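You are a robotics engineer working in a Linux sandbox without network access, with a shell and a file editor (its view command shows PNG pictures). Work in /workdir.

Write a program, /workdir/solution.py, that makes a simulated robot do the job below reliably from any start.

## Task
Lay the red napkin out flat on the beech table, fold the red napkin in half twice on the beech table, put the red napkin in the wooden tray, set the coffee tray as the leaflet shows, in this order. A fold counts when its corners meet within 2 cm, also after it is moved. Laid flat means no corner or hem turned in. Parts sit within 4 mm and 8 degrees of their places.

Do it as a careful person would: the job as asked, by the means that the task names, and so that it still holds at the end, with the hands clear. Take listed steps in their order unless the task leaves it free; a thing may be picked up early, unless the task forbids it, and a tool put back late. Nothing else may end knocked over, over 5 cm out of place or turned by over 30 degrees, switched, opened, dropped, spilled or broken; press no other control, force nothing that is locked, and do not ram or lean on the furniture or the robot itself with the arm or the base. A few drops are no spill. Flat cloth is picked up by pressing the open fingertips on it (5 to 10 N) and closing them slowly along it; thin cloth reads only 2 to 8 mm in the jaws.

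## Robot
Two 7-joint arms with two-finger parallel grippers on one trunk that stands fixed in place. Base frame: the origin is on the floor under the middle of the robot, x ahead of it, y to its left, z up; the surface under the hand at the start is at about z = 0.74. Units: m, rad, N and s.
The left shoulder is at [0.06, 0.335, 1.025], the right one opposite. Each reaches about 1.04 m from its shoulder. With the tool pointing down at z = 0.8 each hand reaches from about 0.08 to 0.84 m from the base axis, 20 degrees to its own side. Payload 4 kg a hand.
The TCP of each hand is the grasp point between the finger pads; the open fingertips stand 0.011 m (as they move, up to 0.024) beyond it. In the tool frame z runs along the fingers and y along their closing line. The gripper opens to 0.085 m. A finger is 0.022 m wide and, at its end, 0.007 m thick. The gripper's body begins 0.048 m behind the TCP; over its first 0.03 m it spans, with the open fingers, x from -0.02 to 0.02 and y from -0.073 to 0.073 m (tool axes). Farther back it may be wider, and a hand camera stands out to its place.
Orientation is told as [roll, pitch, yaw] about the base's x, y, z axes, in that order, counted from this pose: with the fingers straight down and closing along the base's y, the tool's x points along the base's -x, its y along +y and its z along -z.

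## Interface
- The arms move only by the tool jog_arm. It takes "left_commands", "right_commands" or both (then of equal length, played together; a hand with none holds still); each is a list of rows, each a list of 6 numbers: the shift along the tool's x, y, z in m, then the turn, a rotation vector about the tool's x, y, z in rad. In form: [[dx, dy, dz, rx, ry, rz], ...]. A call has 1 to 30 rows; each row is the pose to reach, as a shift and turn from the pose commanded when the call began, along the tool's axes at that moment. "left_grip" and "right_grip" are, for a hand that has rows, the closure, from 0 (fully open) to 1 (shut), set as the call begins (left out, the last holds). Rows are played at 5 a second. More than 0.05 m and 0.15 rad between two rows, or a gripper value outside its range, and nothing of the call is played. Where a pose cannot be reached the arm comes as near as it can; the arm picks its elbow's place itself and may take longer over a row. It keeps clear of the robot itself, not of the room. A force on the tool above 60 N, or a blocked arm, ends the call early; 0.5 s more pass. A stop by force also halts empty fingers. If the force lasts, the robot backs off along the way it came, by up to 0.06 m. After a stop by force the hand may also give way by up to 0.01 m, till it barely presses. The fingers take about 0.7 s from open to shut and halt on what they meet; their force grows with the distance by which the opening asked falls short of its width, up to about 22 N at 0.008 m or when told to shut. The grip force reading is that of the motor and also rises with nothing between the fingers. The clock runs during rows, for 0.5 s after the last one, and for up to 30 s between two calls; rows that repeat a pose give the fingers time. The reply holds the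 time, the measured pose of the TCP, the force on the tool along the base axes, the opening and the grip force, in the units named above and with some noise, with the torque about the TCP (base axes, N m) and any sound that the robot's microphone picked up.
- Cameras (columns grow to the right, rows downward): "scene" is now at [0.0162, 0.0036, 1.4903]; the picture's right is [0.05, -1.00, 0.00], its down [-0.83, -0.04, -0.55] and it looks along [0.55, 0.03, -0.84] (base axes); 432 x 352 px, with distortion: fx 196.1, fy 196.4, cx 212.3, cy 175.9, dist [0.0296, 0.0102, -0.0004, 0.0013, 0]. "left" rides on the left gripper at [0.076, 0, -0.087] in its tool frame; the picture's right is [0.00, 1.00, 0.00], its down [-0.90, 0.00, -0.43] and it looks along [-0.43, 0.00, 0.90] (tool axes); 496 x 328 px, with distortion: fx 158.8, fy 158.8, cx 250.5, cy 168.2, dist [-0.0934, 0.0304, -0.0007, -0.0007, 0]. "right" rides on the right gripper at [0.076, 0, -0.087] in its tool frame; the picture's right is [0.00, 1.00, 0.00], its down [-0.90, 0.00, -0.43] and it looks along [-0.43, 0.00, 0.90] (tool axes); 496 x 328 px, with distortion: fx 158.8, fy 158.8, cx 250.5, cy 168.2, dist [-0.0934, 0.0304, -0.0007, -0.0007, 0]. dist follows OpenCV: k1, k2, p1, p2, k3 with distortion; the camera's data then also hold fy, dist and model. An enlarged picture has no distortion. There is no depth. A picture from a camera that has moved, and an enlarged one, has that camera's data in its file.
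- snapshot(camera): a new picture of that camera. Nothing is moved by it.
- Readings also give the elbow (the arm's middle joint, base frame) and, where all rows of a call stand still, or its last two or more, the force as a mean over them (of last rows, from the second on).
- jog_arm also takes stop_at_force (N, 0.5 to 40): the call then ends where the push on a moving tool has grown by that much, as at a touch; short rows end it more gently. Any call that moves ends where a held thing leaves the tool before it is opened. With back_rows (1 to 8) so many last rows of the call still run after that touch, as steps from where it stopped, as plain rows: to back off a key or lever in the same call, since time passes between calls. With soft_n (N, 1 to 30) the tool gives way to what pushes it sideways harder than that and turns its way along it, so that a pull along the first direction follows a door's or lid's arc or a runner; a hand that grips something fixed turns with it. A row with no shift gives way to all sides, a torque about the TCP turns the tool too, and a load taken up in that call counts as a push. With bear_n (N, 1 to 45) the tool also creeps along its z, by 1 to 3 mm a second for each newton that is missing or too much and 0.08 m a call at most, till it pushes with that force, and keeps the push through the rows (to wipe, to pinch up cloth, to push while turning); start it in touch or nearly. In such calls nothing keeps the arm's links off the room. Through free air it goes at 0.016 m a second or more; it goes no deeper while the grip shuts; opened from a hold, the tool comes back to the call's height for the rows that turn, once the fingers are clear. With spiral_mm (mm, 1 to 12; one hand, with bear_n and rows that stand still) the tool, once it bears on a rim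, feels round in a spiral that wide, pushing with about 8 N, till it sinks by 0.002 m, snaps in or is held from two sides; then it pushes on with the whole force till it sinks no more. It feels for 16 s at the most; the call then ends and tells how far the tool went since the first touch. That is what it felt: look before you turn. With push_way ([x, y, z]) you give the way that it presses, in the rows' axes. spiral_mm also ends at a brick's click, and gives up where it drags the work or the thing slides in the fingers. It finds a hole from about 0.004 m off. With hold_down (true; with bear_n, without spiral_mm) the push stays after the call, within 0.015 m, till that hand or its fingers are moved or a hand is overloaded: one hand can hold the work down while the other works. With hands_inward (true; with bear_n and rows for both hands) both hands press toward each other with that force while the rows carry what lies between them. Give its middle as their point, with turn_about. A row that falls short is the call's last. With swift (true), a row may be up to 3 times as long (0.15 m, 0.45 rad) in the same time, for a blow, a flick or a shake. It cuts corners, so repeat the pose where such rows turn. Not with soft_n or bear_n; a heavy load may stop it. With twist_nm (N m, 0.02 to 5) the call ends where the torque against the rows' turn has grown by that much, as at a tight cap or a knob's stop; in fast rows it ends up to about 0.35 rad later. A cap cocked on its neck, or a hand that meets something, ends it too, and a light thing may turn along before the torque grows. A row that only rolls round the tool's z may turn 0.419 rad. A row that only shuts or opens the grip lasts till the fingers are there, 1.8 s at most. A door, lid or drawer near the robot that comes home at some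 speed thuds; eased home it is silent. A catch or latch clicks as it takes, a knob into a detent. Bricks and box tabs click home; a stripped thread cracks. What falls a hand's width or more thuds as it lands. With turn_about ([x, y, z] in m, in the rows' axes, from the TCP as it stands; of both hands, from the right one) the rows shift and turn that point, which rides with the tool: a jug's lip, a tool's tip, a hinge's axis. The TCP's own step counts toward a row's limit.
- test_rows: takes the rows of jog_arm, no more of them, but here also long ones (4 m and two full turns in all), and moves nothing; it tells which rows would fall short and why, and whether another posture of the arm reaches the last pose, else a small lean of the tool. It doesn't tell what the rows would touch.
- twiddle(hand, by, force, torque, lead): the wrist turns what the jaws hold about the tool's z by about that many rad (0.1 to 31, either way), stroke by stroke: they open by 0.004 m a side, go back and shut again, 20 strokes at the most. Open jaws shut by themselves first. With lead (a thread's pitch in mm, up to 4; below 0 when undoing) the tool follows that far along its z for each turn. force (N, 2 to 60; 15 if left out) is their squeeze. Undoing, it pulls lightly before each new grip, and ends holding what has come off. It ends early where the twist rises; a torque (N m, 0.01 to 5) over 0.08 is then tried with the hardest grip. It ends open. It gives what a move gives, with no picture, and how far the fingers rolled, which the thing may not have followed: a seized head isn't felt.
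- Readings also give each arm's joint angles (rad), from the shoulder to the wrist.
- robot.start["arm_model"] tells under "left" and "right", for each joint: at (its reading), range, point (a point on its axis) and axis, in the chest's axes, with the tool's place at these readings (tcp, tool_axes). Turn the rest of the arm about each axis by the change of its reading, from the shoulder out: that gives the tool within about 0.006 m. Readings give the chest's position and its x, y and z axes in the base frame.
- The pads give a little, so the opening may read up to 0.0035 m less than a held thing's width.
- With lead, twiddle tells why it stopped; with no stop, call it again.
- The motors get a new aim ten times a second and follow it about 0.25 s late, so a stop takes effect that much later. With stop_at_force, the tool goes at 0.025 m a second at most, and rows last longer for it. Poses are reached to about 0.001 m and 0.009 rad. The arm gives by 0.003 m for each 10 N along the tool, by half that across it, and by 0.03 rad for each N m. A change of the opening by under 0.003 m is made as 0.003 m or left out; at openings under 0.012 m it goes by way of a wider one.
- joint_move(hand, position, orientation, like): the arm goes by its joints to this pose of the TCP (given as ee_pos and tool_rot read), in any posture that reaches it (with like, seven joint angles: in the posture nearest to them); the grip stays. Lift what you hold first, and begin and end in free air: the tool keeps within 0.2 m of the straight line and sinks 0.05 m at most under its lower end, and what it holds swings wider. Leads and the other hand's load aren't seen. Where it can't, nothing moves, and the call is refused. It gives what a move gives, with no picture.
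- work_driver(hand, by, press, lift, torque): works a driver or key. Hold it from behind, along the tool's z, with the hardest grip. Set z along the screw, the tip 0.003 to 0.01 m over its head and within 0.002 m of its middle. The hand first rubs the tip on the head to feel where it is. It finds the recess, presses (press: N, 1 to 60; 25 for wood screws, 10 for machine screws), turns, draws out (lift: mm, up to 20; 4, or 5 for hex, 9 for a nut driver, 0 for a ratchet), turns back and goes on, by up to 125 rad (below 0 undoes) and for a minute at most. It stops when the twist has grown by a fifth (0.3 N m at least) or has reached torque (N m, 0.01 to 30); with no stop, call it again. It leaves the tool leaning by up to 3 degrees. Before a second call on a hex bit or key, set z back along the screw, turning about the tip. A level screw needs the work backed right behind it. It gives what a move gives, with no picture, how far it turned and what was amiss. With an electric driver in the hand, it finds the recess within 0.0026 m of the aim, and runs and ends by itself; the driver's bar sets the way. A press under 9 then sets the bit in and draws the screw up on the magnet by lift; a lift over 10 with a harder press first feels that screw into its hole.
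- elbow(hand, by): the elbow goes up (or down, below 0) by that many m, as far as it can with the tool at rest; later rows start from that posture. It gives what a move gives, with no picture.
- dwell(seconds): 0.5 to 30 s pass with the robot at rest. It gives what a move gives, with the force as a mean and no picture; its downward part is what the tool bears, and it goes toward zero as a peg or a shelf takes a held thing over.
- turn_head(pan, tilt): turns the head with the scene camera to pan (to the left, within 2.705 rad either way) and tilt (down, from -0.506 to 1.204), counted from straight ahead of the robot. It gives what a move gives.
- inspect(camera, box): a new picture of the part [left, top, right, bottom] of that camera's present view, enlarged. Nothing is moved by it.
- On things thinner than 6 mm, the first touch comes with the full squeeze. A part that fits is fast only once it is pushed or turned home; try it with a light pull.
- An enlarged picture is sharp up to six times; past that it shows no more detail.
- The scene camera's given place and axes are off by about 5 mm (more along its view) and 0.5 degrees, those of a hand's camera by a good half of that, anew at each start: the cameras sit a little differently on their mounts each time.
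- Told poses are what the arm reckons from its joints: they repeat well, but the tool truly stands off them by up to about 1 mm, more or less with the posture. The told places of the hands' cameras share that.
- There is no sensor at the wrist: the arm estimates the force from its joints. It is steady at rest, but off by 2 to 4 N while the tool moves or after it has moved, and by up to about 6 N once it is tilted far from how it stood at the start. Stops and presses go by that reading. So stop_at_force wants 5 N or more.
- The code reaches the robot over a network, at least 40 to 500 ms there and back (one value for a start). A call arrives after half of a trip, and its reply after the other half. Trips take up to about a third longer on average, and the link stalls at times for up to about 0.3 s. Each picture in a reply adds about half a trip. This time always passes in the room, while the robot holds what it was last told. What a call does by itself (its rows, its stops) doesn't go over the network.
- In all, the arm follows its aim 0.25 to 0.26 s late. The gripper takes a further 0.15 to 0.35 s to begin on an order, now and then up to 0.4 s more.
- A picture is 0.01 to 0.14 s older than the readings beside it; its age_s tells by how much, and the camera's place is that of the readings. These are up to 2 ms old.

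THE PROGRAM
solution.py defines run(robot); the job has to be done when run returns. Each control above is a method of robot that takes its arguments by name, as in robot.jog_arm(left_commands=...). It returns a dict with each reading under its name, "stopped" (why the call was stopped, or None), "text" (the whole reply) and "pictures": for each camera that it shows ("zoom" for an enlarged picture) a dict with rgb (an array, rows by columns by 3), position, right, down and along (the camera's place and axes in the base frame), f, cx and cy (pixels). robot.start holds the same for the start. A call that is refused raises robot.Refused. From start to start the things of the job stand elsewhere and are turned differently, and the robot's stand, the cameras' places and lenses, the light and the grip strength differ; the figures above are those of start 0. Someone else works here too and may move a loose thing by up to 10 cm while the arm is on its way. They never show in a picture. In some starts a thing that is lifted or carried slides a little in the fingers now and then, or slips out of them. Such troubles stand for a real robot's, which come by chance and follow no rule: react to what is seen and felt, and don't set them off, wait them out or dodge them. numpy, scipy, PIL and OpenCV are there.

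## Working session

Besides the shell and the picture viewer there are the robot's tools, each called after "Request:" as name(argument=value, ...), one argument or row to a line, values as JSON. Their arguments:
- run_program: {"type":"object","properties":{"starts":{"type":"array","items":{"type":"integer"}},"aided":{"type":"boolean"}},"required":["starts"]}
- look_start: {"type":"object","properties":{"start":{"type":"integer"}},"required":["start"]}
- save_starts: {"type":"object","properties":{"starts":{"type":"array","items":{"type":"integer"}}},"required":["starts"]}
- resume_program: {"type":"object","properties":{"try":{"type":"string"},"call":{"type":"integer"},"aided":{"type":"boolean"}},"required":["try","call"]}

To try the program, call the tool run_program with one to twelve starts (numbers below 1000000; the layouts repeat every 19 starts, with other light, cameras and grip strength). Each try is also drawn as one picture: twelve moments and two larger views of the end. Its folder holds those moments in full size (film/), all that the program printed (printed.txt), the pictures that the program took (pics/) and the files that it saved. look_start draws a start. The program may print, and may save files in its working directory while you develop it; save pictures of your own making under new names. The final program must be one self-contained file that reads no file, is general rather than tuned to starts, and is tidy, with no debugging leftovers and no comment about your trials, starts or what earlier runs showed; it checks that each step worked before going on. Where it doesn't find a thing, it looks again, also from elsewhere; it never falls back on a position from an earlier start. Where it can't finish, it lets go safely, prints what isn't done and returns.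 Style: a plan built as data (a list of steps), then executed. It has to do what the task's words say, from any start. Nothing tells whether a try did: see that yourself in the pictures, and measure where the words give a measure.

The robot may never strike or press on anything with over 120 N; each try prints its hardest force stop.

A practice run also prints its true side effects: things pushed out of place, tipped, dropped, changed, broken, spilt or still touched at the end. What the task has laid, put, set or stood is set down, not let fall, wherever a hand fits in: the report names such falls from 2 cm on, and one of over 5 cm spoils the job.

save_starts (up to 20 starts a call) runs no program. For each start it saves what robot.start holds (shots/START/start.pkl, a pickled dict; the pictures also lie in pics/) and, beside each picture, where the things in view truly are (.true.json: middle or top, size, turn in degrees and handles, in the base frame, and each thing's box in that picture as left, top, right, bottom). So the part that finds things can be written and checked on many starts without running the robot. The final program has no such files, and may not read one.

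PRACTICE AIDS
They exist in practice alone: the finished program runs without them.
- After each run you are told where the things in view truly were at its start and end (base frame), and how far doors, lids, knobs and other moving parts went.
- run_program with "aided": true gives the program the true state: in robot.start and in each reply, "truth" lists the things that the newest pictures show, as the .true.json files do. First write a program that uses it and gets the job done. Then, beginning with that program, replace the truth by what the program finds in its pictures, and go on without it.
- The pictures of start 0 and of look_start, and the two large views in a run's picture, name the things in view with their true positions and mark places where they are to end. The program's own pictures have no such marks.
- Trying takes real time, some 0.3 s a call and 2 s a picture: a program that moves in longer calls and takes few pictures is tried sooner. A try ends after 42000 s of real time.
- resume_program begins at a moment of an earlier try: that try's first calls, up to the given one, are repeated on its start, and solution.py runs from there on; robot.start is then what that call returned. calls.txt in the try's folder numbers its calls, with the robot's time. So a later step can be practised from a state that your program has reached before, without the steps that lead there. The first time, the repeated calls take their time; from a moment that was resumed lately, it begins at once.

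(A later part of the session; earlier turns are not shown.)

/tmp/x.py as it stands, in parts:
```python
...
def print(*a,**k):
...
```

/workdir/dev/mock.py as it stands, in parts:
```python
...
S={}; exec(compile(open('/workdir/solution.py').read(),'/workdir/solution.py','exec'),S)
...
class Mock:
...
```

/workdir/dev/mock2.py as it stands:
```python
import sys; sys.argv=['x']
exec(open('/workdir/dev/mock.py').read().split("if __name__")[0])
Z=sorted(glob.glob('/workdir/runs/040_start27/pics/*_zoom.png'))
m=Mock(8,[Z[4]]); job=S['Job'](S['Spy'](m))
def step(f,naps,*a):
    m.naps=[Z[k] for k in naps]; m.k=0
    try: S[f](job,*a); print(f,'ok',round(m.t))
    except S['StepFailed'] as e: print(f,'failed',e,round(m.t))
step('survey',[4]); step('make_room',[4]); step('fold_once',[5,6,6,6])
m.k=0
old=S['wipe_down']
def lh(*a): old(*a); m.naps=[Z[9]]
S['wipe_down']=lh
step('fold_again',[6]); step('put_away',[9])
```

```bash
cd /workdir && cat dev/mock.py | head -70; sed "s/S\['Spy'\](m)/m/" dev/mock2.py > /tmp/mock3.py; timeout 200 python3 /tmp/mock3.py 2>&1 | tail -20
```

```text
"""kinematic mock with planar pictures: catches exceptions, row limits and reach faults"""
import sys,os,json,glob,pickle,random,numpy as np,cv2
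from scipy.spatial.transform import Rotation as Rot
os.makedirs('/tmp/mock',exist_ok=True); os.chdir('/tmp/mock'); open('log.txt','w').close()
S={}; exec(compile(open('/workdir/solution.py').read(),'/workdir/solution.py','exec'),S)
def loadp(path):
    p=json.load(open(path[:-4]+'.json')); p['rgb']=cv2.imread(path)[:,:,::-1].copy(); return p
class Refused(Exception): pass
class Mock:
    Refused=Refused
    def __init__(s,n,naps):
        s.start=pickle.load(open(f'/workdir/shots/{n}/start.pkl','rb')); s.st=dict(s.start); s.naps=naps; s.k=0
        s.T={t['name']:t for t in json.load(open(f'/workdir/shots/{n}/pics/000_scene.true.json'))['things']}
        s.v=S['TopView'](S['Picture'](s.start['pictures']['scene']),(0,-0.9),(1,0.9),0.001,0.748)
        s.bg=(s.v.rgb-4).copy(); W=s.T['wooden tray']; s.wm=S['Box'](W['centre'][:2],np.radians(W['yaw']),(0.26,0.26)).outside_by(s.v.xy)<0
        s.sprite=s.bg[s.wm]; s.wood=np.median(s.bg[(s.v.xy[...,0]>0.28)&(s.v.xy[...,0]<0.6)&(abs(s.v.xy[...,1])<0.5)],0)
        s.bg[s.wm]=s.wood; s.bg[(np.linalg.norm(s.v.xy-s.T["red napkin"]["centre"][:2],axis=-1)<0.15)&(s.v.xy[...,0]<0.55)]=s.wood
        s.ws=np.zeros(2); s.hold=False; s.t=0
        s.pose={h:(np.array(s.st[h+'_ee_pos']),S['axes_of'](np.r_[0,0,0,s.st[h+'_tool_rot']])) for h in('left','right')}
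    def world(s):
        im=s.bg.copy(); r,c=np.nonzero(s.wm); im[r-int(s.ws[0]*1000),c-int(s.ws[1]*1000)]=s.sprite
        f=s.naps[s.k%len(s.naps)]; v=S['TopView'](S['Picture'](loadp(f)),(0.2,-0.2),(0.6,0.3)); c=S['Cloth'](v,v.xy[...,0]>0)
        r,q=np.nonzero(c.mask); d=(c.middle-[0.38,0.03])*1000; w=np.median(v.rgb[~c.mask],0)
        im[r+400+int(d[0]),q+600+int(d[1])]=(v.rgb[c.mask]-4)*s.wood/w
        return np.clip(im,0,255).astype(np.uint8)
    def reply(s):
        o=dict(s.st,stopped=None,text='',time=round(s.t,1)); o.pop('pictures',None)
        for h,(p,R) in s.pose.items(): o[h+'_ee_pos']=p.tolist(); o[h+'_tool_rot']=Rot.from_matrix(R@np.diag([-1,1,-1.])).as_euler('xyz').tolist()
        return o
    def jog_arm(s,**k):
        m=3 if k.get('swift') else 1
        assert not(k.get('swift') and 'bear_n' in k)
        for h in('left','right'):
            if h+'_commands' not in k: continue
            rows=np.array(k[h+'_commands']); assert 1<=len(rows)<=30; p,R=s.pose[h]; prev=np.zeros(6)
            for r in rows:
                assert np.linalg.norm(r[:3]-prev[:3])<=0.05*m,(r,prev); assert (Rot.from_rotvec(prev[3:]).inv()*Rot.from_rotvec(r[3:])).magnitude()<=0.15*m,(r,prev); prev=r
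                q=p+R@r[:3]; w=q-0.31*(R@Rot.from_rotvec(r[3:]).as_matrix())[:,2]; d=np.linalg.norm(w-[0.06,0.335*S['SIDE'][h],1.025])
                if not 0.245<d<0.72: print('reach',h,q.round(3),round(d,3))
            if h+'_grip' in k:
                g=0.085*(1-k[h+'_grip']); was=s.st[h+'_finger_gap']; s.hold=h=='left' and g==0 and abs(p[2]-0.780)<0.002
                if g>0.015 and 0<was<0.002 and h=='left': s.k+=1
                s.st[h+'_finger_gap']=max(g,0.006 if s.hold else 0.0015)
            if s.hold and h=='left': s.ws+=(R@rows[-1,:3])[:2]
            s.pose[h]=(p+R@rows[-1,:3],R@Rot.from_rotvec(rows[-1,3:]).as_matrix())
        s.t+=len(rows)/5+0.7; return s.reply()
    def cam(s,c):
        d=dict(s.start['pictures'][c]); d['dist']=None
        if c!='scene':
            p,R=s.pose[c]; d.update(position=p+R@[.076,0,-.087],right=R@[0,1,0],down=R@[-.903,0,-.43],along=R@[-.43,0,.903])
        d['fy']=d['f']; return d
    def render(s,d,W,H):
        u,v=np.meshgrid(np.arange(W),np.arange(H)); ray=((u-d['cx'])/d['f'])[...,None]*d['right']+((v-d['cy'])/d['f'])[...,None]*d['down']+np.array(d['along'])
        X=d['position']+ray*((0.744-d['position'][2])/np.minimum(ray[...,2:],-1e-3))
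        d['rgb']=S['sample'](cv2.GaussianBlur(s.world(),(0,0),0.8),s.v.pixel(X[...,:2])); return d
    def snapshot(s,camera):
        d=s.cam(camera); H,W=d['rgb'].shape[:2]; return dict(s.reply(),pictures={camera:s.render(d,W,H)})
    def inspect(s,camera,box):
        d=s.cam(camera); H,W=d['rgb'].shape[:2]; k=min(W/(box[2]-box[0]),H/(box[3]-box[1]))
        d.update(f=d['f']*k,fy=d['f']*k,cx=(d['cx']-box[0])*k,cy=(d['cy']-box[1])*k)
        return dict(s.reply(),pictures={'zoom':s.render(d,int(k*(box[2]-box[0])),int(k*(box[3]-box[1])))})
    def turn_head(s,**k): return s.reply()
    def dwell(s,**k): return s.reply()
    def joint_move(s,hand,position,orientation,like=None):
        s.pose[hand]=(np.array(position),S['axes_of'](np.r_[0,0,0,orientation])); s.st[hand+'_joint angles']=like; return s.reply()
if __name__=='__main__':
    n=int(sys.argv[1]); naps=[sorted(glob.glob(f'/workdir/runs/{a}/pics/*_zoom.png'))[int(b)] for a,b in (x.split(':') for x in sys.argv[2:])]
    S['run'](Mock(n,naps))
survey ok 3
make_room ok 15
fold_once ok 36
fold_again ok 84
put_away failed the napkin does not lie folded in the wooden tray 110
```

```bash
cd /workdir && cat > /tmp/mock4.py <<'EOF'
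import sys; sys.argv=['x']
exec(open('/workdir/dev/mock.py').read().split("if __name__")[0])
Z=sorted(glob.glob('/workdir/runs/040_start27/pics/*_zoom.png'))
for R in (1.0, 12):
    S['REAL_SECONDS']=R
    S['run'](Mock(8,[Z[4]])); print('----')
EOF
timeout 120 python3 /tmp/mock4.py 2>&1 | cut -c1-220 | tail -20; mkdir -p old/src_055 && cp src/*.py old/src_055/
```

```text
3 s, done: find the things on the table
3 s, could not make room for the napkin: the time is up
Not done: make room for the napkin; lay the napkin out flat; fold the napkin in half; fold the napkin in half again; put the napkin in the wooden tray; slide the wooden tray back to its place; find the rings on the coffe
----
3 s, done: find the things on the table
15 s, done: make room for the napkin
335 s, could not lay the napkin out flat: the napkin would not lie flat
350 s, done: slide the wooden tray back to its place
351 s, done: take the hands clear
Not done: lay the napkin out flat; fold the napkin in half; fold the napkin in half again; put the napkin in the wooden tray; find the rings on the coffee tray; stand the saucer on its ring; stand the cup on the saucer, 
----
```

Request:
run_program(
  starts=[300,301,302,303,304,305,306,307,308,309],
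  aided=false,
)

```text
start 300: the program ran to its end; ended at 1173 s after 731 calls; force stops 0; side effects: none; picture: runs/057_start300/film.png
truly, at the start (base frame, m): red napkin middle [0.353, -0.018, 0.762], its own corners [[0.359, -0.01, 0.74], [0.462, -0.035, 0.744], [0.319, -0.063, 0.777], [0.214, 0.016, 0.741]], 24% lying open; beech table top [0.6, 0.03, 0.74], turned -90.0 degrees; wooden tray inside top [0.431, 0.234, 0.745], turned -85.0 degrees; copper coffee tray middle [0.311, -0.3, 0.745], turned -90.0 degrees; coffee saucer middle [0.54, -0.227, 0.754], turned -78.0 degrees; small water tumbler middle [0.441, -0.218, 0.78], turned -78.0 degrees; brass sweet dish middle [0.462, -0.298, 0.757], turned -78.0 degrees; lemon cologne bottle middle [0.493, -0.353, 0.784], turned -78.0 degrees; guest cup middle [0.577, -0.352, 0.772], turned -78.0 degrees; domed dish lid middle [0.486, -0.414, 0.767], turned -78.0 degrees; crockery tray middle [0.52, -0.305, 0.744], turned -78.0 degrees; wooden tray middle [0.431, 0.234, 0.754], turned -85.0 degrees; coffee tray leaflet middle [0.722, 0.065, 0.873], turned -94.0 degrees
truly, at the end (base frame, m): red napkin middle [0.428, 0.248, 0.749], its own corners [[0.382, 0.162, 0.747], [0.38, 0.159, 0.755], [0.376, 0.171, 0.761], [0.379, 0.164, 0.747]], 25% lying open; beech table top [0.6, 0.03, 0.74], turned -90.0 degrees; wooden tray inside top [0.43, 0.24, 0.745], turned -85.0 degrees; copper coffee tray middle [0.311, -0.3, 0.745], turned -90.0 degrees; coffee saucer middle [0.31, -0.236, 0.754], turned -98.0 degrees; small water tumbler middle [0.346, -0.341, 0.78], turned -91.0 degrees; brass sweet dish middle [0.285, -0.385, 0.757], turned -91.0 degrees; lemon cologne bottle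 middle [0.266, -0.315, 0.784], turned -91.0 degrees; guest cup middle [0.31, -0.245, 0.777], turned -92.0 degrees; domed dish lid middle [0.284, -0.385, 0.788], turned -91.0 degrees; crockery tray middle [0.52, -0.305, 0.744], turned -78.0 degrees; wooden tray middle [0.43, 0.24, 0.754], turned -85.0 degrees
5 s, done: find the things on the table
20 s, done: make room for the napkin
169 s, done: lay the napkin out flat
195 s, done: fold the napkin in half
246 s, could not fold the napkin in half again: the second fold is not true
388 s, done: lay the napkin out flat
414 s, done: fold the napkin in half
462 s, could not fold the napkin in half again: the second fold is not true
755 s, done: lay the napkin out flat
781 s, done: fold the napkin in half
830 s, done: fold the napkin in half again
868 s, done: put the napkin in the wooden tray
884 s, done: slide the wooden tray back to its place
893 s, done: find the rings on the coffee tray
924 s, done: stand the saucer on its ring
952 s, done: stand the cup on the saucer, handle to the right
978 s, done: stand the tumbler on its ring
1019 s, done: stand the sweet dish on its ring
1045 s, done: put the lid on the dish
1168 s, could not stand the bottle on its ring, label to the front: the bottle is not to be seen
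Not done: stand the bottle on its ring, label to the front; take the hands clear

start 301: the program ran to its end; ended at 1158 s after 700 calls; force stops 0; side effects: none; picture: runs/057_start301/film.png
truly, at the start (base frame, m): red napkin middle [0.426, -0.048, 0.758], its own corners [[0.416, -0.039, 0.741], [0.531, -0.052, 0.742], [0.465, -0.032, 0.767], [0.311, 0.015, 0.742]], 25% lying open; beech table top [0.65, -0.02, 0.74], turned -90.0 degrees; wooden tray inside top [0.44, 0.218, 0.745], turned -104.0 degrees; copper coffee tray middle [0.342, -0.355, 0.745], turned -91.0 degrees; coffee saucer middle [0.564, -0.243, 0.757], turned 92.0 degrees; small water tumbler middle [0.491, -0.268, 0.78], turned -78.0 degrees; brass sweet dish middle [0.512, -0.348, 0.757], turned -78.0 degrees; lemon cologne bottle middle [0.543, -0.403, 0.784], turned -78.0 degrees; guest cup middle [0.627, -0.402, 0.772], turned -78.0 degrees; domed dish lid middle [0.536, -0.464, 0.767], turned -78.0 degrees; crockery tray middle [0.57, -0.355, 0.744], turned -78.0 degrees; wooden tray middle [0.44, 0.218, 0.754], turned -104.0 degrees; coffee tray leaflet middle [0.808, -0.051, 0.873], turned -99.0 degrees
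truly, at the end (base frame, m): red napkin middle [0.447, 0.228, 0.749], its own corners [[0.458, 0.135, 0.751], [0.462, 0.149, 0.747], [0.471, 0.136, 0.749], [0.474, 0.13, 0.752]], 25% lying open; beech table top [0.65, -0.02, 0.74], turned -90.0 degrees; wooden tray inside top [0.44, 0.222, 0.745], turned -104.0 degrees; copper coffee tray middle [0.342, -0.355, 0.745], turned -91.0 degrees; coffee saucer middle [0.342, -0.29, 0.754], turned 75.0 degrees; small water tumbler middle [0.376, -0.398, 0.782], turned -91.0 degrees; brass sweet dish middle [0.316, -0.441, 0.757], turned -91.0 degrees; lemon cologne bottle middle [0.298, -0.371, 0.784], turned -90.0 degrees; guest cup middle [0.342, -0.301, 0.777], turned -91.0 degrees; domed dish lid middle [0.316, -0.442, 0.788], turned -91.0 degrees; crockery tray middle [0.57, -0.355, 0.744], turned -78.0 degrees; wooden tray middle [0.44, 0.222, 0.754], turned -104.0 degrees
6 s, done: find the things on the table
20 s, done: make room for the napkin
833 s, done: lay the napkin out flat
858 s, done: fold the napkin in half
908 s, done: fold the napkin in half again
946 s, done: put the napkin in the wooden tray
961 s, done: slide the wooden tray back to its place
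972 s, done: find the rings on the coffee tray
1003 s, done: stand the saucer on its ring
1031 s, done: stand the cup on the saucer, handle to the right
1056 s, done: stand the tumbler on its ring
1096 s, done: stand the sweet dish on its ring
1124 s, done: put the lid on the dish
1156 s, done: stand the bottle on its ring, label to the front
1158 s, done: take the hands clear

start 302: the program ran to its end; ended at 1323 s after 677 calls; force stops 0; side effects: none; picture: runs/057_start302/film.png
truly, at the start (base frame, m): red napkin middle [0.445, -0.069, 0.757], its own corners [[0.455, -0.05, 0.741], [0.56, -0.061, 0.741], [0.465, -0.117, 0.78], [0.316, -0.015, 0.741]], 26% lying open; beech table top [0.65, -0.02, 0.74], turned -90.0 degrees; wooden tray inside top [0.484, 0.227, 0.745], turned -120.0 degrees; copper coffee tray middle [0.356, -0.328, 0.745], turned -91.0 degrees; coffee saucer middle [0.59, -0.277, 0.754], turned -78.0 degrees; small water tumbler middle [0.491, -0.268, 0.78], turned -78.0 degrees; brass sweet dish middle [0.512, -0.348, 0.757], turned -78.0 degrees; lemon cologne bottle middle [0.543, -0.403, 0.784], turned -78.0 degrees; guest cup middle [0.662, -0.409, 0.772], turned -20.0 degrees; domed dish lid middle [0.536, -0.464, 0.767], turned -78.0 degrees; crockery tray middle [0.57, -0.355, 0.744], turned -78.0 degrees; wooden tray middle [0.484, 0.227, 0.754], turned -120.0 degrees; coffee tray leaflet middle [0.793, -0.077, 0.873], turned -93.0 degrees
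truly, at the end (base frame, m): red napkin middle [0.406, -0.044, 0.745], its own corners [[0.34, -0.111, 0.741], [0.341, -0.106, 0.742], [0.334, -0.127, 0.748], [0.33, -0.106, 0.75]], 27% lying open; beech table top [0.65, -0.02, 0.74], turned -90.0 degrees; wooden tray inside top [0.486, 0.229, 0.745], turned -120.0 degrees; copper coffee tray middle [0.356, -0.328, 0.745], turned -91.0 degrees; coffee saucer middle [0.59, -0.277, 0.754], turned -78.0 degrees; small water tumbler middle [0.491, -0.268, 0.78], turned -78.0 degrees; brass sweet dish middle [0.512, -0.348, 0.757], turned -78.0 degrees; lemon cologne bottle middle [0.543, -0.403, 0.784], turned -78.0 degrees; guest cup middle [0.662, -0.409, 0.772], turned -20.0 degrees; domed dish lid middle [0.536, -0.464, 0.767], turned -78.0 degrees; crockery tray middle [0.57, -0.355, 0.744], turned -78.0 degrees; wooden tray middle [0.486, 0.229, 0.754], turned -120.0 degrees
6 s, done: find the things on the table
22 s, done: make room for the napkin
114 s, done: lay the napkin out flat
139 s, done: fold the napkin in half
188 s, could not fold the napkin in half again: the second fold is not true
825 s, done: lay the napkin out flat
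850 s, done: fold the napkin in half
899 s, could not fold the napkin in half again: the second fold is not true
1233 s, done: lay the napkin out flat
1258 s, done: fold the napkin in half
1308 s, could not fold the napkin in half again: the second fold is not true
1322 s, done: slide the wooden tray back to its place
1323 s, done: take the hands clear
Not done: fold the napkin in half again; put the napkin in the wooden tray; find the rings on the coffee tray; stand the saucer on its ring; stand the cup on the saucer, handle to the right; stand the tumbler on its ring; stand the sweet dish on its ring; put the lid on the dish; stand the bottle on its ring, label to the front; take the hands clear

start 303: the program ran to its end; ended at 840 s after 523 calls; force stops 0; side effects: none; picture: runs/057_start303/film.png
truly, at the start (base frame, m): red napkin middle [0.432, 0.039, 0.758], its own corners [[0.427, 0.034, 0.741], [0.537, 0.047, 0.741], [0.455, 0.009, 0.785], [0.292, 0.025, 0.741]], 23% lying open; beech table top [0.65, 0.03, 0.74], turned -90.0 degrees; wooden tray inside top [0.428, 0.29, 0.745], turned -102.0 degrees; copper coffee tray middle [0.351, -0.284, 0.745], turned -92.0 degrees; coffee saucer middle [0.59, -0.227, 0.754], turned -78.0 degrees; small water tumbler middle [0.491, -0.218, 0.78], turned -78.0 degrees; brass sweet dish middle [0.512, -0.298, 0.757], turned -78.0 degrees; lemon cologne bottle middle [0.543, -0.353, 0.784], turned -78.0 degrees; guest cup middle [0.627, -0.352, 0.772], turned -78.0 degrees; domed dish lid middle [0.536, -0.414, 0.767], turned -78.0 degrees; wooden tray middle [0.428, 0.29, 0.754], turned -102.0 degrees; coffee tray leaflet middle [0.775, 0.031, 0.873], turned -89.0 degrees;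 crockery tray middle [0.57, -0.305, 0.744], turned -78.0 degrees
truly, at the end (base frame, m): red napkin middle [0.438, 0.308, 0.749], its own corners [[0.461, 0.22, 0.76], [0.471, 0.216, 0.751], [0.475, 0.221, 0.75], [0.472, 0.215, 0.756]], 25% lying open; beech table top [0.65, 0.03, 0.74], turned -90.0 degrees; wooden tray inside top [0.43, 0.297, 0.745], turned -101.0 degrees; copper coffee tray middle [0.351, -0.284, 0.745], turned -92.0 degrees; coffee saucer middle [0.354, -0.22, 0.754], turned -99.0 degrees; small water tumbler middle [0.385, -0.328, 0.78], turned -92.0 degrees; brass sweet dish middle [0.324, -0.37, 0.757], turned -92.0 degrees; lemon cologne bottle middle [0.306, -0.299, 0.784], turned -91.0 degrees; guest cup middle [0.355, -0.23, 0.777], turned -93.0 degrees; domed dish lid middle [0.324, -0.37, 0.788], turned -92.0 degrees; wooden tray middle [0.43, 0.297, 0.754], turned -101.0 degrees; crockery tray middle [0.57, -0.305, 0.744], turned -78.0 degrees
5 s, done: find the things on the table
18 s, done: make room for the napkin
99 s, done: lay the napkin out flat
124 s, done: fold the napkin in half
175 s, could not fold the napkin in half again: the second fold is not true
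536 s, done: lay the napkin out flat
562 s, done: fold the napkin in half
608 s, done: fold the napkin in half again
646 s, done: put the napkin in the wooden tray
659 s, done: slide the wooden tray back to its place
669 s, done: find the rings on the coffee tray
698 s, done: stand the saucer on its ring
727 s, done: stand the cup on the saucer, handle to the right
754 s, done: stand the tumbler on its ring
780 s, done: stand the sweet dish on its ring
808 s, done: put the lid on the dish
838 s, done: stand the bottle on its ring, label to the front
840 s, done: take the hands clear

start 304: the program ran to its end; ended at 1643 s after 899 calls; force stops 0; side effects: none; picture: runs/057_start304/film.png
truly, at the start (base frame, m): red napkin middle [0.348, 0.021, 0.762], its own corners [[0.337, 0.018, 0.741], [0.433, 0.04, 0.741], [0.354, 0.007, 0.788], [0.227, 0.003, 0.741]], 21% lying open; beech table top [0.6, 0.03, 0.74], turned -90.0 degrees; wooden tray inside top [0.395, 0.237, 0.745], turned -120.0 degrees; copper coffee tray middle [0.305, -0.269, 0.745], turned -94.0 degrees; coffee saucer middle [0.54, -0.227, 0.754], turned -78.0 degrees; small water tumbler middle [0.441, -0.219, 0.78], turned -78.0 degrees; brass sweet dish middle [0.462, -0.298, 0.757], turned -78.0 degrees; lemon cologne bottle middle [0.493, -0.353, 0.784], turned -78.0 degrees; guest cup middle [0.577, -0.352, 0.772], turned -78.0 degrees; domed dish lid middle [0.486, -0.415, 0.767], turned -78.0 degrees; crockery tray middle [0.52, -0.305, 0.744], turned -78.0 degrees; wooden tray middle [0.395, 0.237, 0.754], turned -120.0 degrees; coffee tray leaflet middle [0.74, -0.052, 0.873], turned -82.0 degrees
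truly, at the end (base frame, m): red napkin middle [0.38, 0.239, 0.748], its own corners [[0.351, 0.151, 0.757], [0.354, 0.142, 0.746], [0.358, 0.143, 0.749], [0.355, 0.14, 0.752]], 26% lying open; beech table top [0.6, 0.03, 0.74], turned -90.0 degrees; wooden tray inside top [0.393, 0.235, 0.745], turned -121.0 degrees; copper coffee tray middle [0.305, -0.27, 0.745], turned -94.0 degrees; coffee saucer middle [0.309, -0.207, 0.754], turned -93.0 degrees; small water tumbler middle [0.337, -0.314, 0.78], turned -94.0 degrees; brass sweet dish middle [0.274, -0.354, 0.757], turned -97.0 degrees; lemon cologne bottle middle [0.26, -0.284, 0.784], turned -89.0 degrees; guest cup middle [0.308, -0.218, 0.777], turned -95.0 degrees; domed dish lid middle [0.274, -0.355, 0.788], turned -97.0 degrees; wooden tray middle [0.393, 0.235, 0.754], turned -121.0 degrees; crockery tray middle [0.52, -0.305, 0.744], turned -78.0 degrees
6 s, done: find the things on the table
23 s, done: make room for the napkin
146 s, done: lay the napkin out flat
173 s, done: fold the napkin in half
228 s, could not fold the napkin in half again: the second fold is not true
667 s, done: lay the napkin out flat
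695 s, done: fold the napkin in half
752 s, could not fold the napkin in half again: the second fold is not true
904 s, done: lay the napkin out flat
932 s, done: fold the napkin in half
983 s, could not fold the napkin in half again: the second fold is not true
1221 s, done: lay the napkin out flat
1249 s, done: fold the napkin in half
1300 s, done: fold the napkin in half again
1340 s, done: put the napkin in the wooden tray
1355 s, done: slide the wooden tray back to its place
1367 s, done: find the rings on the coffee tray
1401 s, done: stand the saucer on its ring
1454 s, done: stand the cup on the saucer, handle to the right
1482 s, done: stand the tumbler on its ring
1561 s, done: stand the sweet dish on its ring
1593 s, done: put the lid on the dish
1633 s, done: stand the bottle on its ring, label to the front
1643 s, done: take the hands clear

start 305: the program ran to its end; ended at 836 s after 469 calls; force stops 0; side effects: none; picture: runs/057_start305/film.png
truly, at the start (base frame, m): red napkin middle [0.346, 0.019, 0.76], its own corners [[0.354, 0.036, 0.74], [0.446, -0.009, 0.741], [0.328, 0.013, 0.792], [0.217, 0.081, 0.741]], 25% lying open; beech table top [0.6, 0.03, 0.74], turned -90.0 degrees; wooden tray inside top [0.362, 0.293, 0.745], turned -89.0 degrees; copper coffee tray middle [0.305, -0.273, 0.745], turned -94.0 degrees; coffee saucer middle [0.54, -0.227, 0.754], turned -78.0 degrees; small water tumbler middle [0.441, -0.218, 0.78], turned -78.0 degrees; brass sweet dish middle [0.462, -0.298, 0.757], turned -78.0 degrees; lemon cologne bottle middle [0.493, -0.353, 0.784], turned -78.0 degrees; guest cup middle [0.577, -0.352, 0.772], turned -78.0 degrees; domed dish lid middle [0.486, -0.414, 0.767], turned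 -78.0 degrees; crockery tray middle [0.52, -0.305, 0.744], turned -78.0 degrees; wooden tray middle [0.362, 0.293, 0.754], turned -89.0 degrees; coffee tray leaflet middle [0.754, -0.041, 0.873], turned -79.0 degrees
truly, at the end (base frame, m): red napkin middle [0.372, 0.303, 0.749], its own corners [[0.348, 0.213, 0.747], [0.354, 0.204, 0.746], [0.341, 0.219, 0.759], [0.347, 0.21, 0.746]], 25% lying open; beech table top [0.6, 0.03, 0.74], turned -90.0 degrees; wooden tray inside top [0.36, 0.3, 0.745], turned -90.0 degrees; copper coffee tray middle [0.305, -0.273, 0.745], turned -94.0 degrees; coffee saucer middle [0.31, -0.208, 0.754], turned -95.0 degrees; small water tumbler middle [0.337, -0.317, 0.78], turned -94.0 degrees; brass sweet dish middle [0.275, -0.357, 0.757], turned -94.0 degrees; lemon cologne bottle middle [0.26, -0.287, 0.784], turned -94.0 degrees; guest cup middle [0.31, -0.218, 0.777], turned -95.0 degrees; domed dish lid middle [0.275, -0.358, 0.788], turned -98.0 degrees; wooden tray middle [0.36, 0.3, 0.754], turned -90.0 degrees; crockery tray middle [0.52, -0.305, 0.744], turned -78.0 degrees
6 s, done: find the things on the table
24 s, done: make room for the napkin
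457 s, done: lay the napkin out flat
488 s, done: fold the napkin in half
545 s, done: fold the napkin in half again
591 s, done: put the napkin in the wooden tray
608 s, done: slide the wooden tray back to its place
621 s, done: find the rings on the coffee tray
656 s, done: stand the saucer on its ring
690 s, done: stand the cup on the saucer, handle to the right
722 s, done: stand the tumbler on its ring
757 s, done: stand the sweet dish on its ring
790 s, done: put the lid on the dish
832 s, done: stand the bottle on its ring, label to the front
836 s, done: take the hands clear

start 306: the program ran to its end; ended at 584 s after 338 calls; force stops 0; side effects: none; picture: runs/057_start306/film.png
truly, at the start (base frame, m): red napkin middle [0.491, -0.089, 0.761], its own corners [[0.479, -0.089, 0.74], [0.573, -0.099, 0.746], [0.446, -0.112, 0.765], [0.361, -0.079, 0.741]], 21% lying open; beech table top [0.6, -0.07, 0.74], turned -90.0 degrees; wooden tray inside top [0.385, 0.294, 0.745], turned -91.0 degrees; copper coffee tray middle [0.302, -0.441, 0.745], turned -90.0 degrees; coffee saucer middle [0.54, -0.327, 0.754], turned -78.0 degrees; small water tumbler middle [0.441, -0.319, 0.78], turned -78.0 degrees; brass sweet dish middle [0.462, -0.398, 0.757], turned -78.0 degrees; lemon cologne bottle middle [0.493, -0.453, 0.784], turned -78.0 degrees; guest cup middle [0.577, -0.452, 0.772], turned -78.0 degrees; domed dish lid middle [0.486, -0.515, 0.767], turned -78.0 degrees; crockery tray middle [0.52, -0.405, 0.744], turned -78.0 degrees; coffee tray leaflet middle [0.657, -0.023, 0.873], turned -86.0 degrees; wooden tray middle [0.385, 0.294, 0.754], turned -91.0 degrees
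truly, at the end (base frame, m): red napkin middle [0.397, 0.303, 0.75], its own corners [[0.37, 0.215, 0.751], [0.372, 0.208, 0.746], [0.373, 0.212, 0.747], [0.383, 0.202, 0.753]], 26% lying open; beech table top [0.6, -0.07, 0.74], turned -90.0 degrees; wooden tray inside top [0.386, 0.303, 0.745], turned -92.0 degrees; copper coffee tray middle [0.302, -0.441, 0.745], turned -90.0 degrees; coffee saucer middle [0.303, -0.378, 0.754], turned -90.0 degrees; small water tumbler middle [0.338, -0.482, 0.78], turned -90.0 degrees; brass sweet dish middle [0.278, -0.527, 0.757], turned -90.0 degrees; lemon cologne bottle middle [0.258, -0.457, 0.784], turned -90.0 degrees; guest cup middle [0.303, -0.387, 0.777], turned -89.0 degrees; domed dish lid middle [0.278, -0.528, 0.788], turned -90.0 degrees; wooden tray middle [0.386, 0.303, 0.754], turned -92.0 degrees; crockery tray middle [0.52, -0.405, 0.744], turned -78.0 degrees
8 s, done: find the things on the table
25 s, done: make room for the napkin
205 s, done: lay the napkin out flat
233 s, done: fold the napkin in half
292 s, done: fold the napkin in half again
337 s, done: put the napkin in the wooden tray
354 s, done: slide the wooden tray back to its place
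367 s, done: find the rings on the coffee tray
405 s, done: stand the saucer on its ring
440 s, done: stand the cup on the saucer, handle to the right
473 s, done: stand the tumbler on its ring
506 s, done: stand the sweet dish on its ring
540 s, done: put the lid on the dish
581 s, done: stand the bottle on its ring, label to the front
584 s, done: take the hands clear

start 307: the program ran to its end; ended at 1741 s after 933 calls; force stops 0; side effects: none; picture: runs/057_start307/film.png
truly, at the start (base frame, m): red napkin middle [0.48, -0.033, 0.764], its own corners [[0.466, -0.039, 0.741], [0.576, -0.016, 0.742], [0.507, -0.066, 0.787], [0.37, -0.054, 0.741]], 20% lying open; beech table top [0.65, -0.02, 0.74], turned -90.0 degrees; wooden tray inside top [0.512, 0.258, 0.745], turned -89.0 degrees; copper coffee tray middle [0.359, -0.357, 0.745], turned -88.0 degrees; coffee saucer middle [0.59, -0.277, 0.754], turned -78.0 degrees; small water tumbler middle [0.491, -0.269, 0.78], turned -78.0 degrees; brass sweet dish middle [0.512, -0.348, 0.757], turned -78.0 degrees; lemon cologne bottle middle [0.543, -0.403, 0.784], turned -78.0 degrees; guest cup middle [0.666, -0.424, 0.772], turned -9.0 degrees; domed dish lid middle [0.536, -0.465, 0.767], turned -78.0 degrees; crockery tray middle [0.57, -0.355, 0.744], turned -78.0 degrees; wooden tray middle [0.512, 0.258, 0.754], turned -89.0 degrees; coffee tray leaflet middle [0.766, 0.015, 0.873], turned -86.0 degrees
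truly, at the end (base frame, m): red napkin middle [0.528, 0.27, 0.749], its own corners [[0.514, 0.175, 0.757], [0.514, 0.178, 0.757], [0.513, 0.172, 0.746], [0.514, 0.176, 0.756]], 25% lying open; beech table top [0.65, -0.02, 0.74], turned -90.0 degrees; wooden tray inside top [0.514, 0.263, 0.745], turned -88.0 degrees; copper coffee tray middle [0.359, -0.357, 0.745], turned -88.0 degrees; coffee saucer middle [0.358, -0.292, 0.754], turned -95.0 degrees; small water tumbler middle [0.397, -0.397, 0.78], turned -88.0 degrees; brass sweet dish middle [0.338, -0.444, 0.757], turned -88.0 degrees; lemon cologne bottle middle [0.316, -0.375, 0.784], turned -88.0 degrees; guest cup middle [0.36, -0.302, 0.777], turned -87.0 degrees; domed dish lid middle [0.339, -0.444, 0.788], turned -88.0 degrees; wooden tray middle [0.514, 0.263, 0.754], turned -88.0 degrees; crockery tray middle [0.57, -0.355, 0.744], turned -78.0 degrees
7 s, done: find the things on the table
24 s, done: make room for the napkin
266 s, done: lay the napkin out flat
295 s, done: fold the napkin in half
352 s, could not fold the napkin in half again: the second fold is not true
669 s, done: lay the napkin out flat
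698 s, done: fold the napkin in half
758 s, could not fold the napkin in half again: the second fold is not true
1368 s, done: lay the napkin out flat
1397 s, done: fold the napkin in half
1455 s, done: fold the napkin in half again
1499 s, done: put the napkin in the wooden tray
1516 s, done: slide the wooden tray back to its place
1529 s, done: find the rings on the coffee tray
1567 s, done: stand the saucer on its ring
1602 s, done: stand the cup on the saucer, handle to the right
1635 s, done: stand the tumbler on its ring
1668 s, done: stand the sweet dish on its ring
1701 s, done: put the lid on the dish
1739 s, done: stand the bottle on its ring, label to the front
1741 s, done: take the hands clear

start 308: the program ran to its end; ended at 1284 s after 652 calls; force stops 0; side effects: none; picture: runs/057_start308/film.png
truly, at the start (base frame, m): red napkin middle [0.393, -0.076, 0.765], its own corners [[0.376, -0.076, 0.741], [0.478, -0.062, 0.741], [0.379, -0.099, 0.75], [0.279, -0.066, 0.741]], 17% lying open; beech table top [0.6, -0.07, 0.74], turned -90.0 degrees; wooden tray inside top [0.425, 0.191, 0.745], turned -62.0 degrees; copper coffee tray middle [0.308, -0.382, 0.745], turned -89.0 degrees; coffee saucer middle [0.54, -0.327, 0.754], turned -78.0 degrees; small water tumbler middle [0.441, -0.318, 0.78], turned -78.0 degrees; brass sweet dish middle [0.462, -0.398, 0.757], turned -78.0 degrees; lemon cologne bottle middle [0.493, -0.453, 0.784], turned -78.0 degrees; guest cup middle [0.586, -0.476, 0.772], turned 94.0 degrees; domed dish lid middle [0.486, -0.514, 0.767], turned -78.0 degrees; crockery tray middle [0.52, -0.405, 0.744], turned -78.0 degrees; wooden tray middle [0.425, 0.191, 0.754], turned -62.0 degrees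; coffee tray leaflet middle [0.74, -0.042, 0.873], turned -83.0 degrees
truly, at the end (base frame, m): red napkin middle [0.413, -0.028, 0.749], its own corners [[0.492, 0.047, 0.741], [0.257, 0.005, 0.741], [0.416, 0.047, 0.741], [0.57, -0.076, 0.741]], 42% lying open; beech table top [0.6, -0.07, 0.74], turned -90.0 degrees; wooden tray inside top [0.427, 0.19, 0.745], turned -62.0 degrees; copper coffee tray middle [0.308, -0.382, 0.745], turned -89.0 degrees; coffee saucer middle [0.54, -0.327, 0.754], turned -78.0 degrees; small water tumbler middle [0.441, -0.318, 0.78], turned -78.0 degrees; brass sweet dish middle [0.462, -0.398, 0.757], turned -78.0 degrees; lemon cologne bottle middle [0.493, -0.453, 0.784], turned -78.0 degrees; guest cup middle [0.586, -0.476, 0.772], turned 94.0 degrees; domed dish lid middle [0.486, -0.514, 0.767], turned -78.0 degrees; crockery tray middle [0.52, -0.405, 0.744], turned -78.0 degrees; wooden tray middle [0.427, 0.19, 0.754], turned -62.0 degrees
21 s, done: find the things on the table
36 s, done: make room for the napkin
363 s, done: lay the napkin out flat
389 s, could not fold the napkin in half: the first fold is not true
979 s, done: lay the napkin out flat
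1002 s, done: fold the napkin in half
1052 s, could not fold the napkin in half again: the second fold is not true
1264 s, could not lay the napkin out flat: the napkin would not lie flat
1282 s, done: slide the wooden tray back to its place
1284 s, done: take the hands clear
Not done: lay the napkin out flat; fold the napkin in half; fold the napkin in half again; put the napkin in the wooden tray; find the rings on the coffee tray; stand the saucer on its ring; stand the cup on the saucer, handle to the right; stand the tumbler on its ring; stand the sweet dish on its ring; put the lid on the dish; stand the bottle on its ring, label to the front; take the hands clear

start 309: the program ran to its end; ended at 570 s after 335 calls; force stops 0; side effects: none; picture: runs/057_start309/film.png
truly, at the start (base frame, m): red napkin middle [0.34, -0.109, 0.754], its own corners [[0.338, -0.097, 0.741], [0.453, -0.119, 0.748], [0.37, -0.1, 0.79], [0.215, -0.046, 0.741]], 24% lying open; beech table top [0.6, -0.12, 0.74], turned -90.0 degrees; wooden tray inside top [0.387, 0.171, 0.745], turned -62.0 degrees; copper coffee tray middle [0.32, -0.45, 0.745], turned -90.0 degrees; coffee saucer middle [0.54, -0.377, 0.754], turned -78.0 degrees; small water tumbler middle [0.441, -0.369, 0.78], turned -78.0 degrees; brass sweet dish middle [0.462, -0.448, 0.757], turned -78.0 degrees; lemon cologne bottle middle [0.493, -0.503, 0.784], turned -78.0 degrees; guest cup middle [0.605, -0.595, 0.768], turned 23.0 degrees; domed dish lid middle [0.589, -0.488, 0.767], turned 20.0 degrees; crockery tray middle [0.52, -0.455, 0.744], turned -78.0 degrees; coffee tray leaflet middle [0.735, -0.21, 0.873], turned -82.0 degrees; wooden tray middle [0.387, 0.171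, 0.754], turned -62.0 degrees
truly, at the end (base frame, m): red napkin middle [0.396, 0.188, 0.749], its own corners [[0.411, 0.09, 0.746], [0.405, 0.093, 0.752], [0.412, 0.091, 0.755], [0.412, 0.094, 0.753]], 25% lying open; beech table top [0.6, -0.12, 0.74], turned -90.0 degrees; wooden tray inside top [0.385, 0.179, 0.745], turned -62.0 degrees; copper coffee tray middle [0.32, -0.45, 0.745], turned -90.0 degrees; coffee saucer middle [0.32, -0.385, 0.754], turned -89.0 degrees; small water tumbler middle [0.356, -0.491, 0.78], turned -90.0 degrees; brass sweet dish middle [0.297, -0.537, 0.757], turned -90.0 degrees; lemon cologne bottle middle [0.276, -0.467, 0.784], turned -90.0 degrees; guest cup middle [0.321, -0.393, 0.777], turned -90.0 degrees; domed dish lid middle [0.296, -0.536, 0.788], turned 8.0 degrees; crockery tray middle [0.52, -0.455, 0.744], turned -78.0 degrees; wooden tray middle [0.385, 0.179, 0.754], turned -62.0 degrees; coffee tray leaflet middle [0.735, -0.21, 0.873], turned -82.0 degrees
22 s, done: find the things on the table
40 s, done: make room for the napkin
192 s, done: lay the napkin out flat
219 s, done: fold the napkin in half
278 s, done: fold the napkin in half again
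321 s, done: put the napkin in the wooden tray
339 s, done: slide the wooden tray back to its place
352 s, done: find the rings on the coffee tray
388 s, done: stand the saucer on its ring
424 s, done: stand the cup on the saucer, handle to the right
459 s, done: stand the tumbler on its ring
494 s, done: stand the sweet dish on its ring
528 s, done: put the lid on the dish
568 s, done: stand the bottle on its ring, label to the front
570 s, done: take the hands clear
```

```bash
cd /workdir && cat > /tmp/judge.py <<'EOF'
import numpy as np, itertools
D={
300:dict(c=[[0.382,0.162,0.747],[0.38,0.159,0.755],[0.376,0.171,0.761],[0.379,0.164,0.747]],T=(0.311,-0.3,-90),saucer=(0.31,-0.236,-98),tumbler=(0.346,-0.341,-91),dish=(0.285,-0.385,-91),bottle=(0.266,-0.315,-91),cup=(0.31,-0.245,-92),lid=(0.284,-0.385,-91)),
301:dict(c=[[0.458,0.135,0.751],[0.462,0.149,0.747],[0.471,0.136,0.749],[0.474,0.13,0.752]],T=(0.342,-0.355,-91),saucer=(0.342,-0.29,75),tumbler=(0.376,-0.398,-91),dish=(0.316,-0.441,-91),bottle=(0.298,-0.371,-90),cup=(0.342,-0.301,-91),lid=(0.316,-0.442,-91)),
302:dict(c=[[0.34,-0.111,0.741],[0.341,-0.106,0.742],[0.334,-0.127,0.748],[0.33,-0.106,0.75]]),
303:dict(c=[[0.461,0.22,0.76],[0.471,0.216,0.751],[0.475,0.221,0.75],[0.472,0.215,0.756]],T=(0.351,-0.284,-92),saucer=(0.354,-0.22,-99),tumbler=(0.385,-0.328,-92),dish=(0.324,-0.37,-92),bottle=(0.306,-0.299,-91),cup=(0.355,-0.23,-93),lid=(0.324,-0.37,-92)),
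304:dict(c=[[0.351,0.151,0.757],[0.354,0.142,0.746],[0.358,0.143,0.749],[0.355,0.14,0.752]],T=(0.305,-0.27,-94),saucer=(0.309,-0.207,-93),tumbler=(0.337,-0.314,-94),dish=(0.274,-0.354,-97),bottle=(0.26,-0.284,-89),cup=(0.308,-0.218,-95),lid=(0.274,-0.355,-97)),
305:dict(c=[[0.348,0.213,0.747],[0.354,0.204,0.746],[0.341,0.219,0.759],[0.347,0.21,0.746]],T=(0.305,-0.273,-94),saucer=(0.31,-0.208,-95),tumbler=(0.337,-0.317,-94),dish=(0.275,-0.357,-94),bottle=(0.26,-0.287,-94),cup=(0.31,-0.218,-95),lid=(0.275,-0.358,-98)),
306:dict(c=[[0.37,0.215,0.751],[0.372,0.208,0.746],[0.373,0.212,0.747],[0.383,0.202,0.753]],T=(0.302,-0.441,-90),saucer=(0.303,-0.378,-90),tumbler=(0.338,-0.482,-90),dish=(0.278,-0.527,-90),bottle=(0.258,-0.457,-90),cup=(0.303,-0.387,-89),lid=(0.278,-0.528,-90)),
307:dict(c=[[0.514,0.175,0.757],[0.514,0.178,0.757],[0.513,0.172,0.746],[0.514,0.176,0.756]],T=(0.359,-0.357,-88),saucer=(0.358,-0.292,-95),tumbler=(0.397,-0.397,-88),dish=(0.338,-0.444,-88),bottle=(0.316,-0.375,-88),cup=(0.36,-0.302,-87),lid=(0.339,-0.444,-88)),
309:dict(c=[[0.411,0.09,0.746],[0.405,0.093,0.752],[0.412,0.091,0.755],[0.412,0.094,0.753]],T=(0.32,-0.45,-90),saucer=(0.32,-0.385,-89),tumbler=(0.356,-0.491,-90),dish=(0.297,-0.537,-90),bottle=(0.276,-0.467,-90),cup=(0.321,-0.393,-90),lid=(0.296,-0.536,8)),
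}
for s,d in D.items():
    c=np.array(d['c'])
    m2=max(np.linalg.norm((a-b)[:2]) for a,b in itertools.combinations(c,2)); m3=max(np.linalg.norm(a-b) for a,b in itertools.combinations(c,2))
    o=f'{s} corners xy {m2*1000:.1f} xyz {m3*1000:.1f} '
    if 'T' in d:
        x,y,a=d['T']; a=np.radians(a); R=np.array([[np.cos(a),np.sin(a)],[-np.sin(a),np.cos(a)]])
        for k in('saucer','cup','tumbler','dish','lid','bottle'):
            p=R@(np.array(d[k][:2])-(x,y))*1000; o+=f'| {k} {p[0]:.1f},{p[1]:.1f} {d[k][2]-d["T"][2]} '
    print(o)
EOF
python3 /tmp/judge.py; sed -n 1,60p src/55_coffee.py; cat dev/ev.py | head -30
```

```text
300 corners xy 12.6 xyz 17.7 | saucer -64.0,-1.0 -8 | cup -55.0,-1.0 -2 | tumbler 41.0,35.0 -1 | dish 85.0,-26.0 -1 | lid 85.0,-27.0 -1 | bottle 15.0,-45.0 -1 
301 corners xy 22.5 xyz 23.0 | saucer -65.0,-1.1 166 | cup -54.0,-0.9 0 | tumbler 42.4,34.7 0 | dish 86.4,-24.5 0 | lid 87.4,-24.5 0 | bottle 16.8,-43.7 1 
302 corners xy 22.1 xyz 22.9 
303 corners xy 14.0 xyz 17.2 | saucer -64.1,0.8 -7 | cup -54.1,2.1 -1 | tumbler 42.8,35.5 0 | dish 86.9,-24.0 0 | lid 86.9,-24.0 0 | bottle 16.6,-44.4 1 
304 corners xy 11.7 xyz 14.5 | saucer -63.1,-0.4 1 | cup -52.1,-0.6 -1 | tumbler 41.7,35.0 0 | dish 86.0,-25.1 -3 | lid 87.0,-25.0 -3 | bottle 17.1,-43.9 5 
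305 corners xy 19.8 xyz 23.7 | saucer -65.2,0.5 -1 | cup -55.2,1.2 -1 | tumbler 41.7,35.0 0 | dish 85.9,-24.1 0 | lid 86.9,-24.0 -4 | bottle 17.1,-43.9 0 
306 corners xy 18.4 xyz 18.5 | saucer -63.0,1.0 0 | cup -54.0,1.0 1 | tumbler 41.0,36.0 0 | dish 86.0,-24.0 0 | lid 87.0,-24.0 0 | bottle 16.0,-44.0 0 
307 corners xy 6.1 xyz 12.6 | saucer -65.0,1.3 -7 | cup -54.9,2.9 1 | tumbler 41.3,36.6 0 | dish 86.2,-24.0 0 | lid 86.2,-23.0 0 | bottle 16.5,-43.6 0 
309 corners xy 7.3 xyz 9.1 | saucer -65.0,0.0 1 | cup -57.0,1.0 0 | tumbler 41.0,36.0 0 | dish 87.0,-23.0 0 | lid 86.0,-24.0 98 | bottle 17.0,-44.0 0 


# ---------------------------------------------------------------- finding the coffee things

PART_TRAYS = ("crockery tray", "coffee tray")
SEATS = {"cup": ("saucer", 0.005), "lid": ("dish", 0.0215)}   # what these stand on, and how high above its foot

# The radii and heights of upright cylinders that cover each part, however it is turned.
HULLS = {"saucer": [(0.046, 0.020)], "cup": [(0.0285, 0.055), (0.046, 0.050)], "tumbler": [(0.025, 0.072)],
         "dish": [(0.027, 0.027)], "lid": [(0.0275, 0.018), (0.018, 0.028), (0.007, 0.046)],
         "bottle": [(0.015, 0.060), (0.008, 0.080)]}
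CUP_HANDLE = (0.037, 0.0, 0.050)


def hand_points(gap):
    """Points on the outside of the fingers, the hand's body and its camera, in the tool's axes."""
    finger = ((0, 0), (0.008, 0), (0.008, 0.015), (0.011, 0.03), (0.022, 0.04), (0.031, 0.05), (0.033, 0.075))
    return np.array([(x, sense * (gap / 2 + out), fingertip(gap) - back)
                     for out, back in finger for sense in (1, -1) for x in (-0.012, 0, 0.012)]
                    + [(x, sense * y, z) for x in (-0.02, 0, 0.02) for sense in (1, -1)
                       for y, z in ((0.053 + gap / 5, -0.043), (0.07, -0.06), (0.07, -0.09))]
                    + [(x, y, -0.065) for x in (-0.03, 0.03, 0.065, 0.10) for y in (-0.025, 0, 0.025)]
                    + [(x, y, z) for x in (-0.045, 0.045) for y in (-0.045, 0.045) for z in (-0.12, -0.2)])


def obstacles(job, name):
    """Cylinders that cover the other parts, as rows of x, y, top and radius."""
    return [(*part.place((0, 0, height)), radius)
            for part in job.parts.values() if part.name != name for radius, height in HULLS[part.name]]


def strain(job, tool, outline, posts):
    """How ill a pose suits the right arm: not at all if it is within reach and the outline clears these cylinders."""
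    reach = wrist_reach("right", tool)
    points = tool[:3] + outline @ axes_of(tool).T
    xy, z = points[:, :2], points[:, 2]
    things = job.room.things
    room = np.min([things["leaflet"].outside_by(xy) + 0.3 * (z - TABLE_Z) - 0.01, z - TABLE_Z + 0.008]
                  + [np.maximum(np.abs(things[tray].outside_by(xy)), z - FLOOR_Z) for tray in PART_TRAYS]
                  + [np.maximum(length(xy - (x, y)) - radius, z - top) for x, y, top, radius in posts])
    beyond = max(WRIST_NEAREST + 0.005 - reach, reach - 0.68, 0.28 - length(wrist_of(tool)[:2]), 0)
    return (beyond / 0.015) ** 2 + (max(0.015 - room, 0) / 0.012) ** 2 + 3 * (not yaw_allowed("right", tool))


def stand_over(job, xy, z, facing=None):
    """Hold the right hand's camera nearly over this place, at a yaw that suits the arm and lets it see this heading."""
    rig = job.rig
    now = rig.aim["right"]

    def cost(tool):
        near_leaflet = job.room.things["leaflet"].outside_by(hand_discs(tool)[:2]).min()
        blind = facing is not None and abs(wrap(tool[5] - facing)) > 1.5
        leaned = leaned_into_reach("right", tool)
        return (50 * max(wrist_reach("right", tool) - 0.66, beyond_reach("right", leaned)) + abs(leaned[4]) + blind
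                + 3 * (not yaw_allowed("right", leaned)) + 30 * max(0.03 - near_leaflet, 0) + 0.1 * abs(tool[5] - now[5]))

    tool = min((pose(xy + 0.05 * unit(yaw), z, yaw) for yaw in np.radians(np.arange(-300, 1, 30))), key=cost)
    rig.dash({"right": [shifted(now, max(0.90 - now[2], 0)), leaned_into_reach("right", tool)]}, {"right": FULL_GAP})


exec(open('/workdir/dev/pg.py').read().split("if __name__")[0])
d='/workdir/runs/042_start202'; L=open(d+'/log.txt').read().split('\n'); pm=picmap(d); o=[]
for l in [x for x in L if x.startswith('LOOK')][3:44:2]:
    v=TopView(loadpic(pm[int(l.split()[3])]),(0.195,-0.18),(0.62,0.24),z=0.742); c=Cloth(v,v.xy[...,0]>0.21); o.append('%s>%.0f'%(l.split()[13][-2:],1000*c.bulge()))
print(' '.join(o))
for e in events('042'):
    v=TopView(loadpic(e['after']),e['hem']-(0.14,0.1),e['hem']+(0.14,0.22),z=0.742); c=Cloth(v,v.xy[...,0]>0)
    if np.abs(c.sides()-0.1475).max()<0.016: print(e['name'],np.round([c.evenness(k) for k in range(4)],2))
```

Request:
save_starts(
  starts=[0],
)

```text
shots/0: start.pkl, pics/000_scene.true.json, pics/000_right.true.json, pics/000_left.true.json
```

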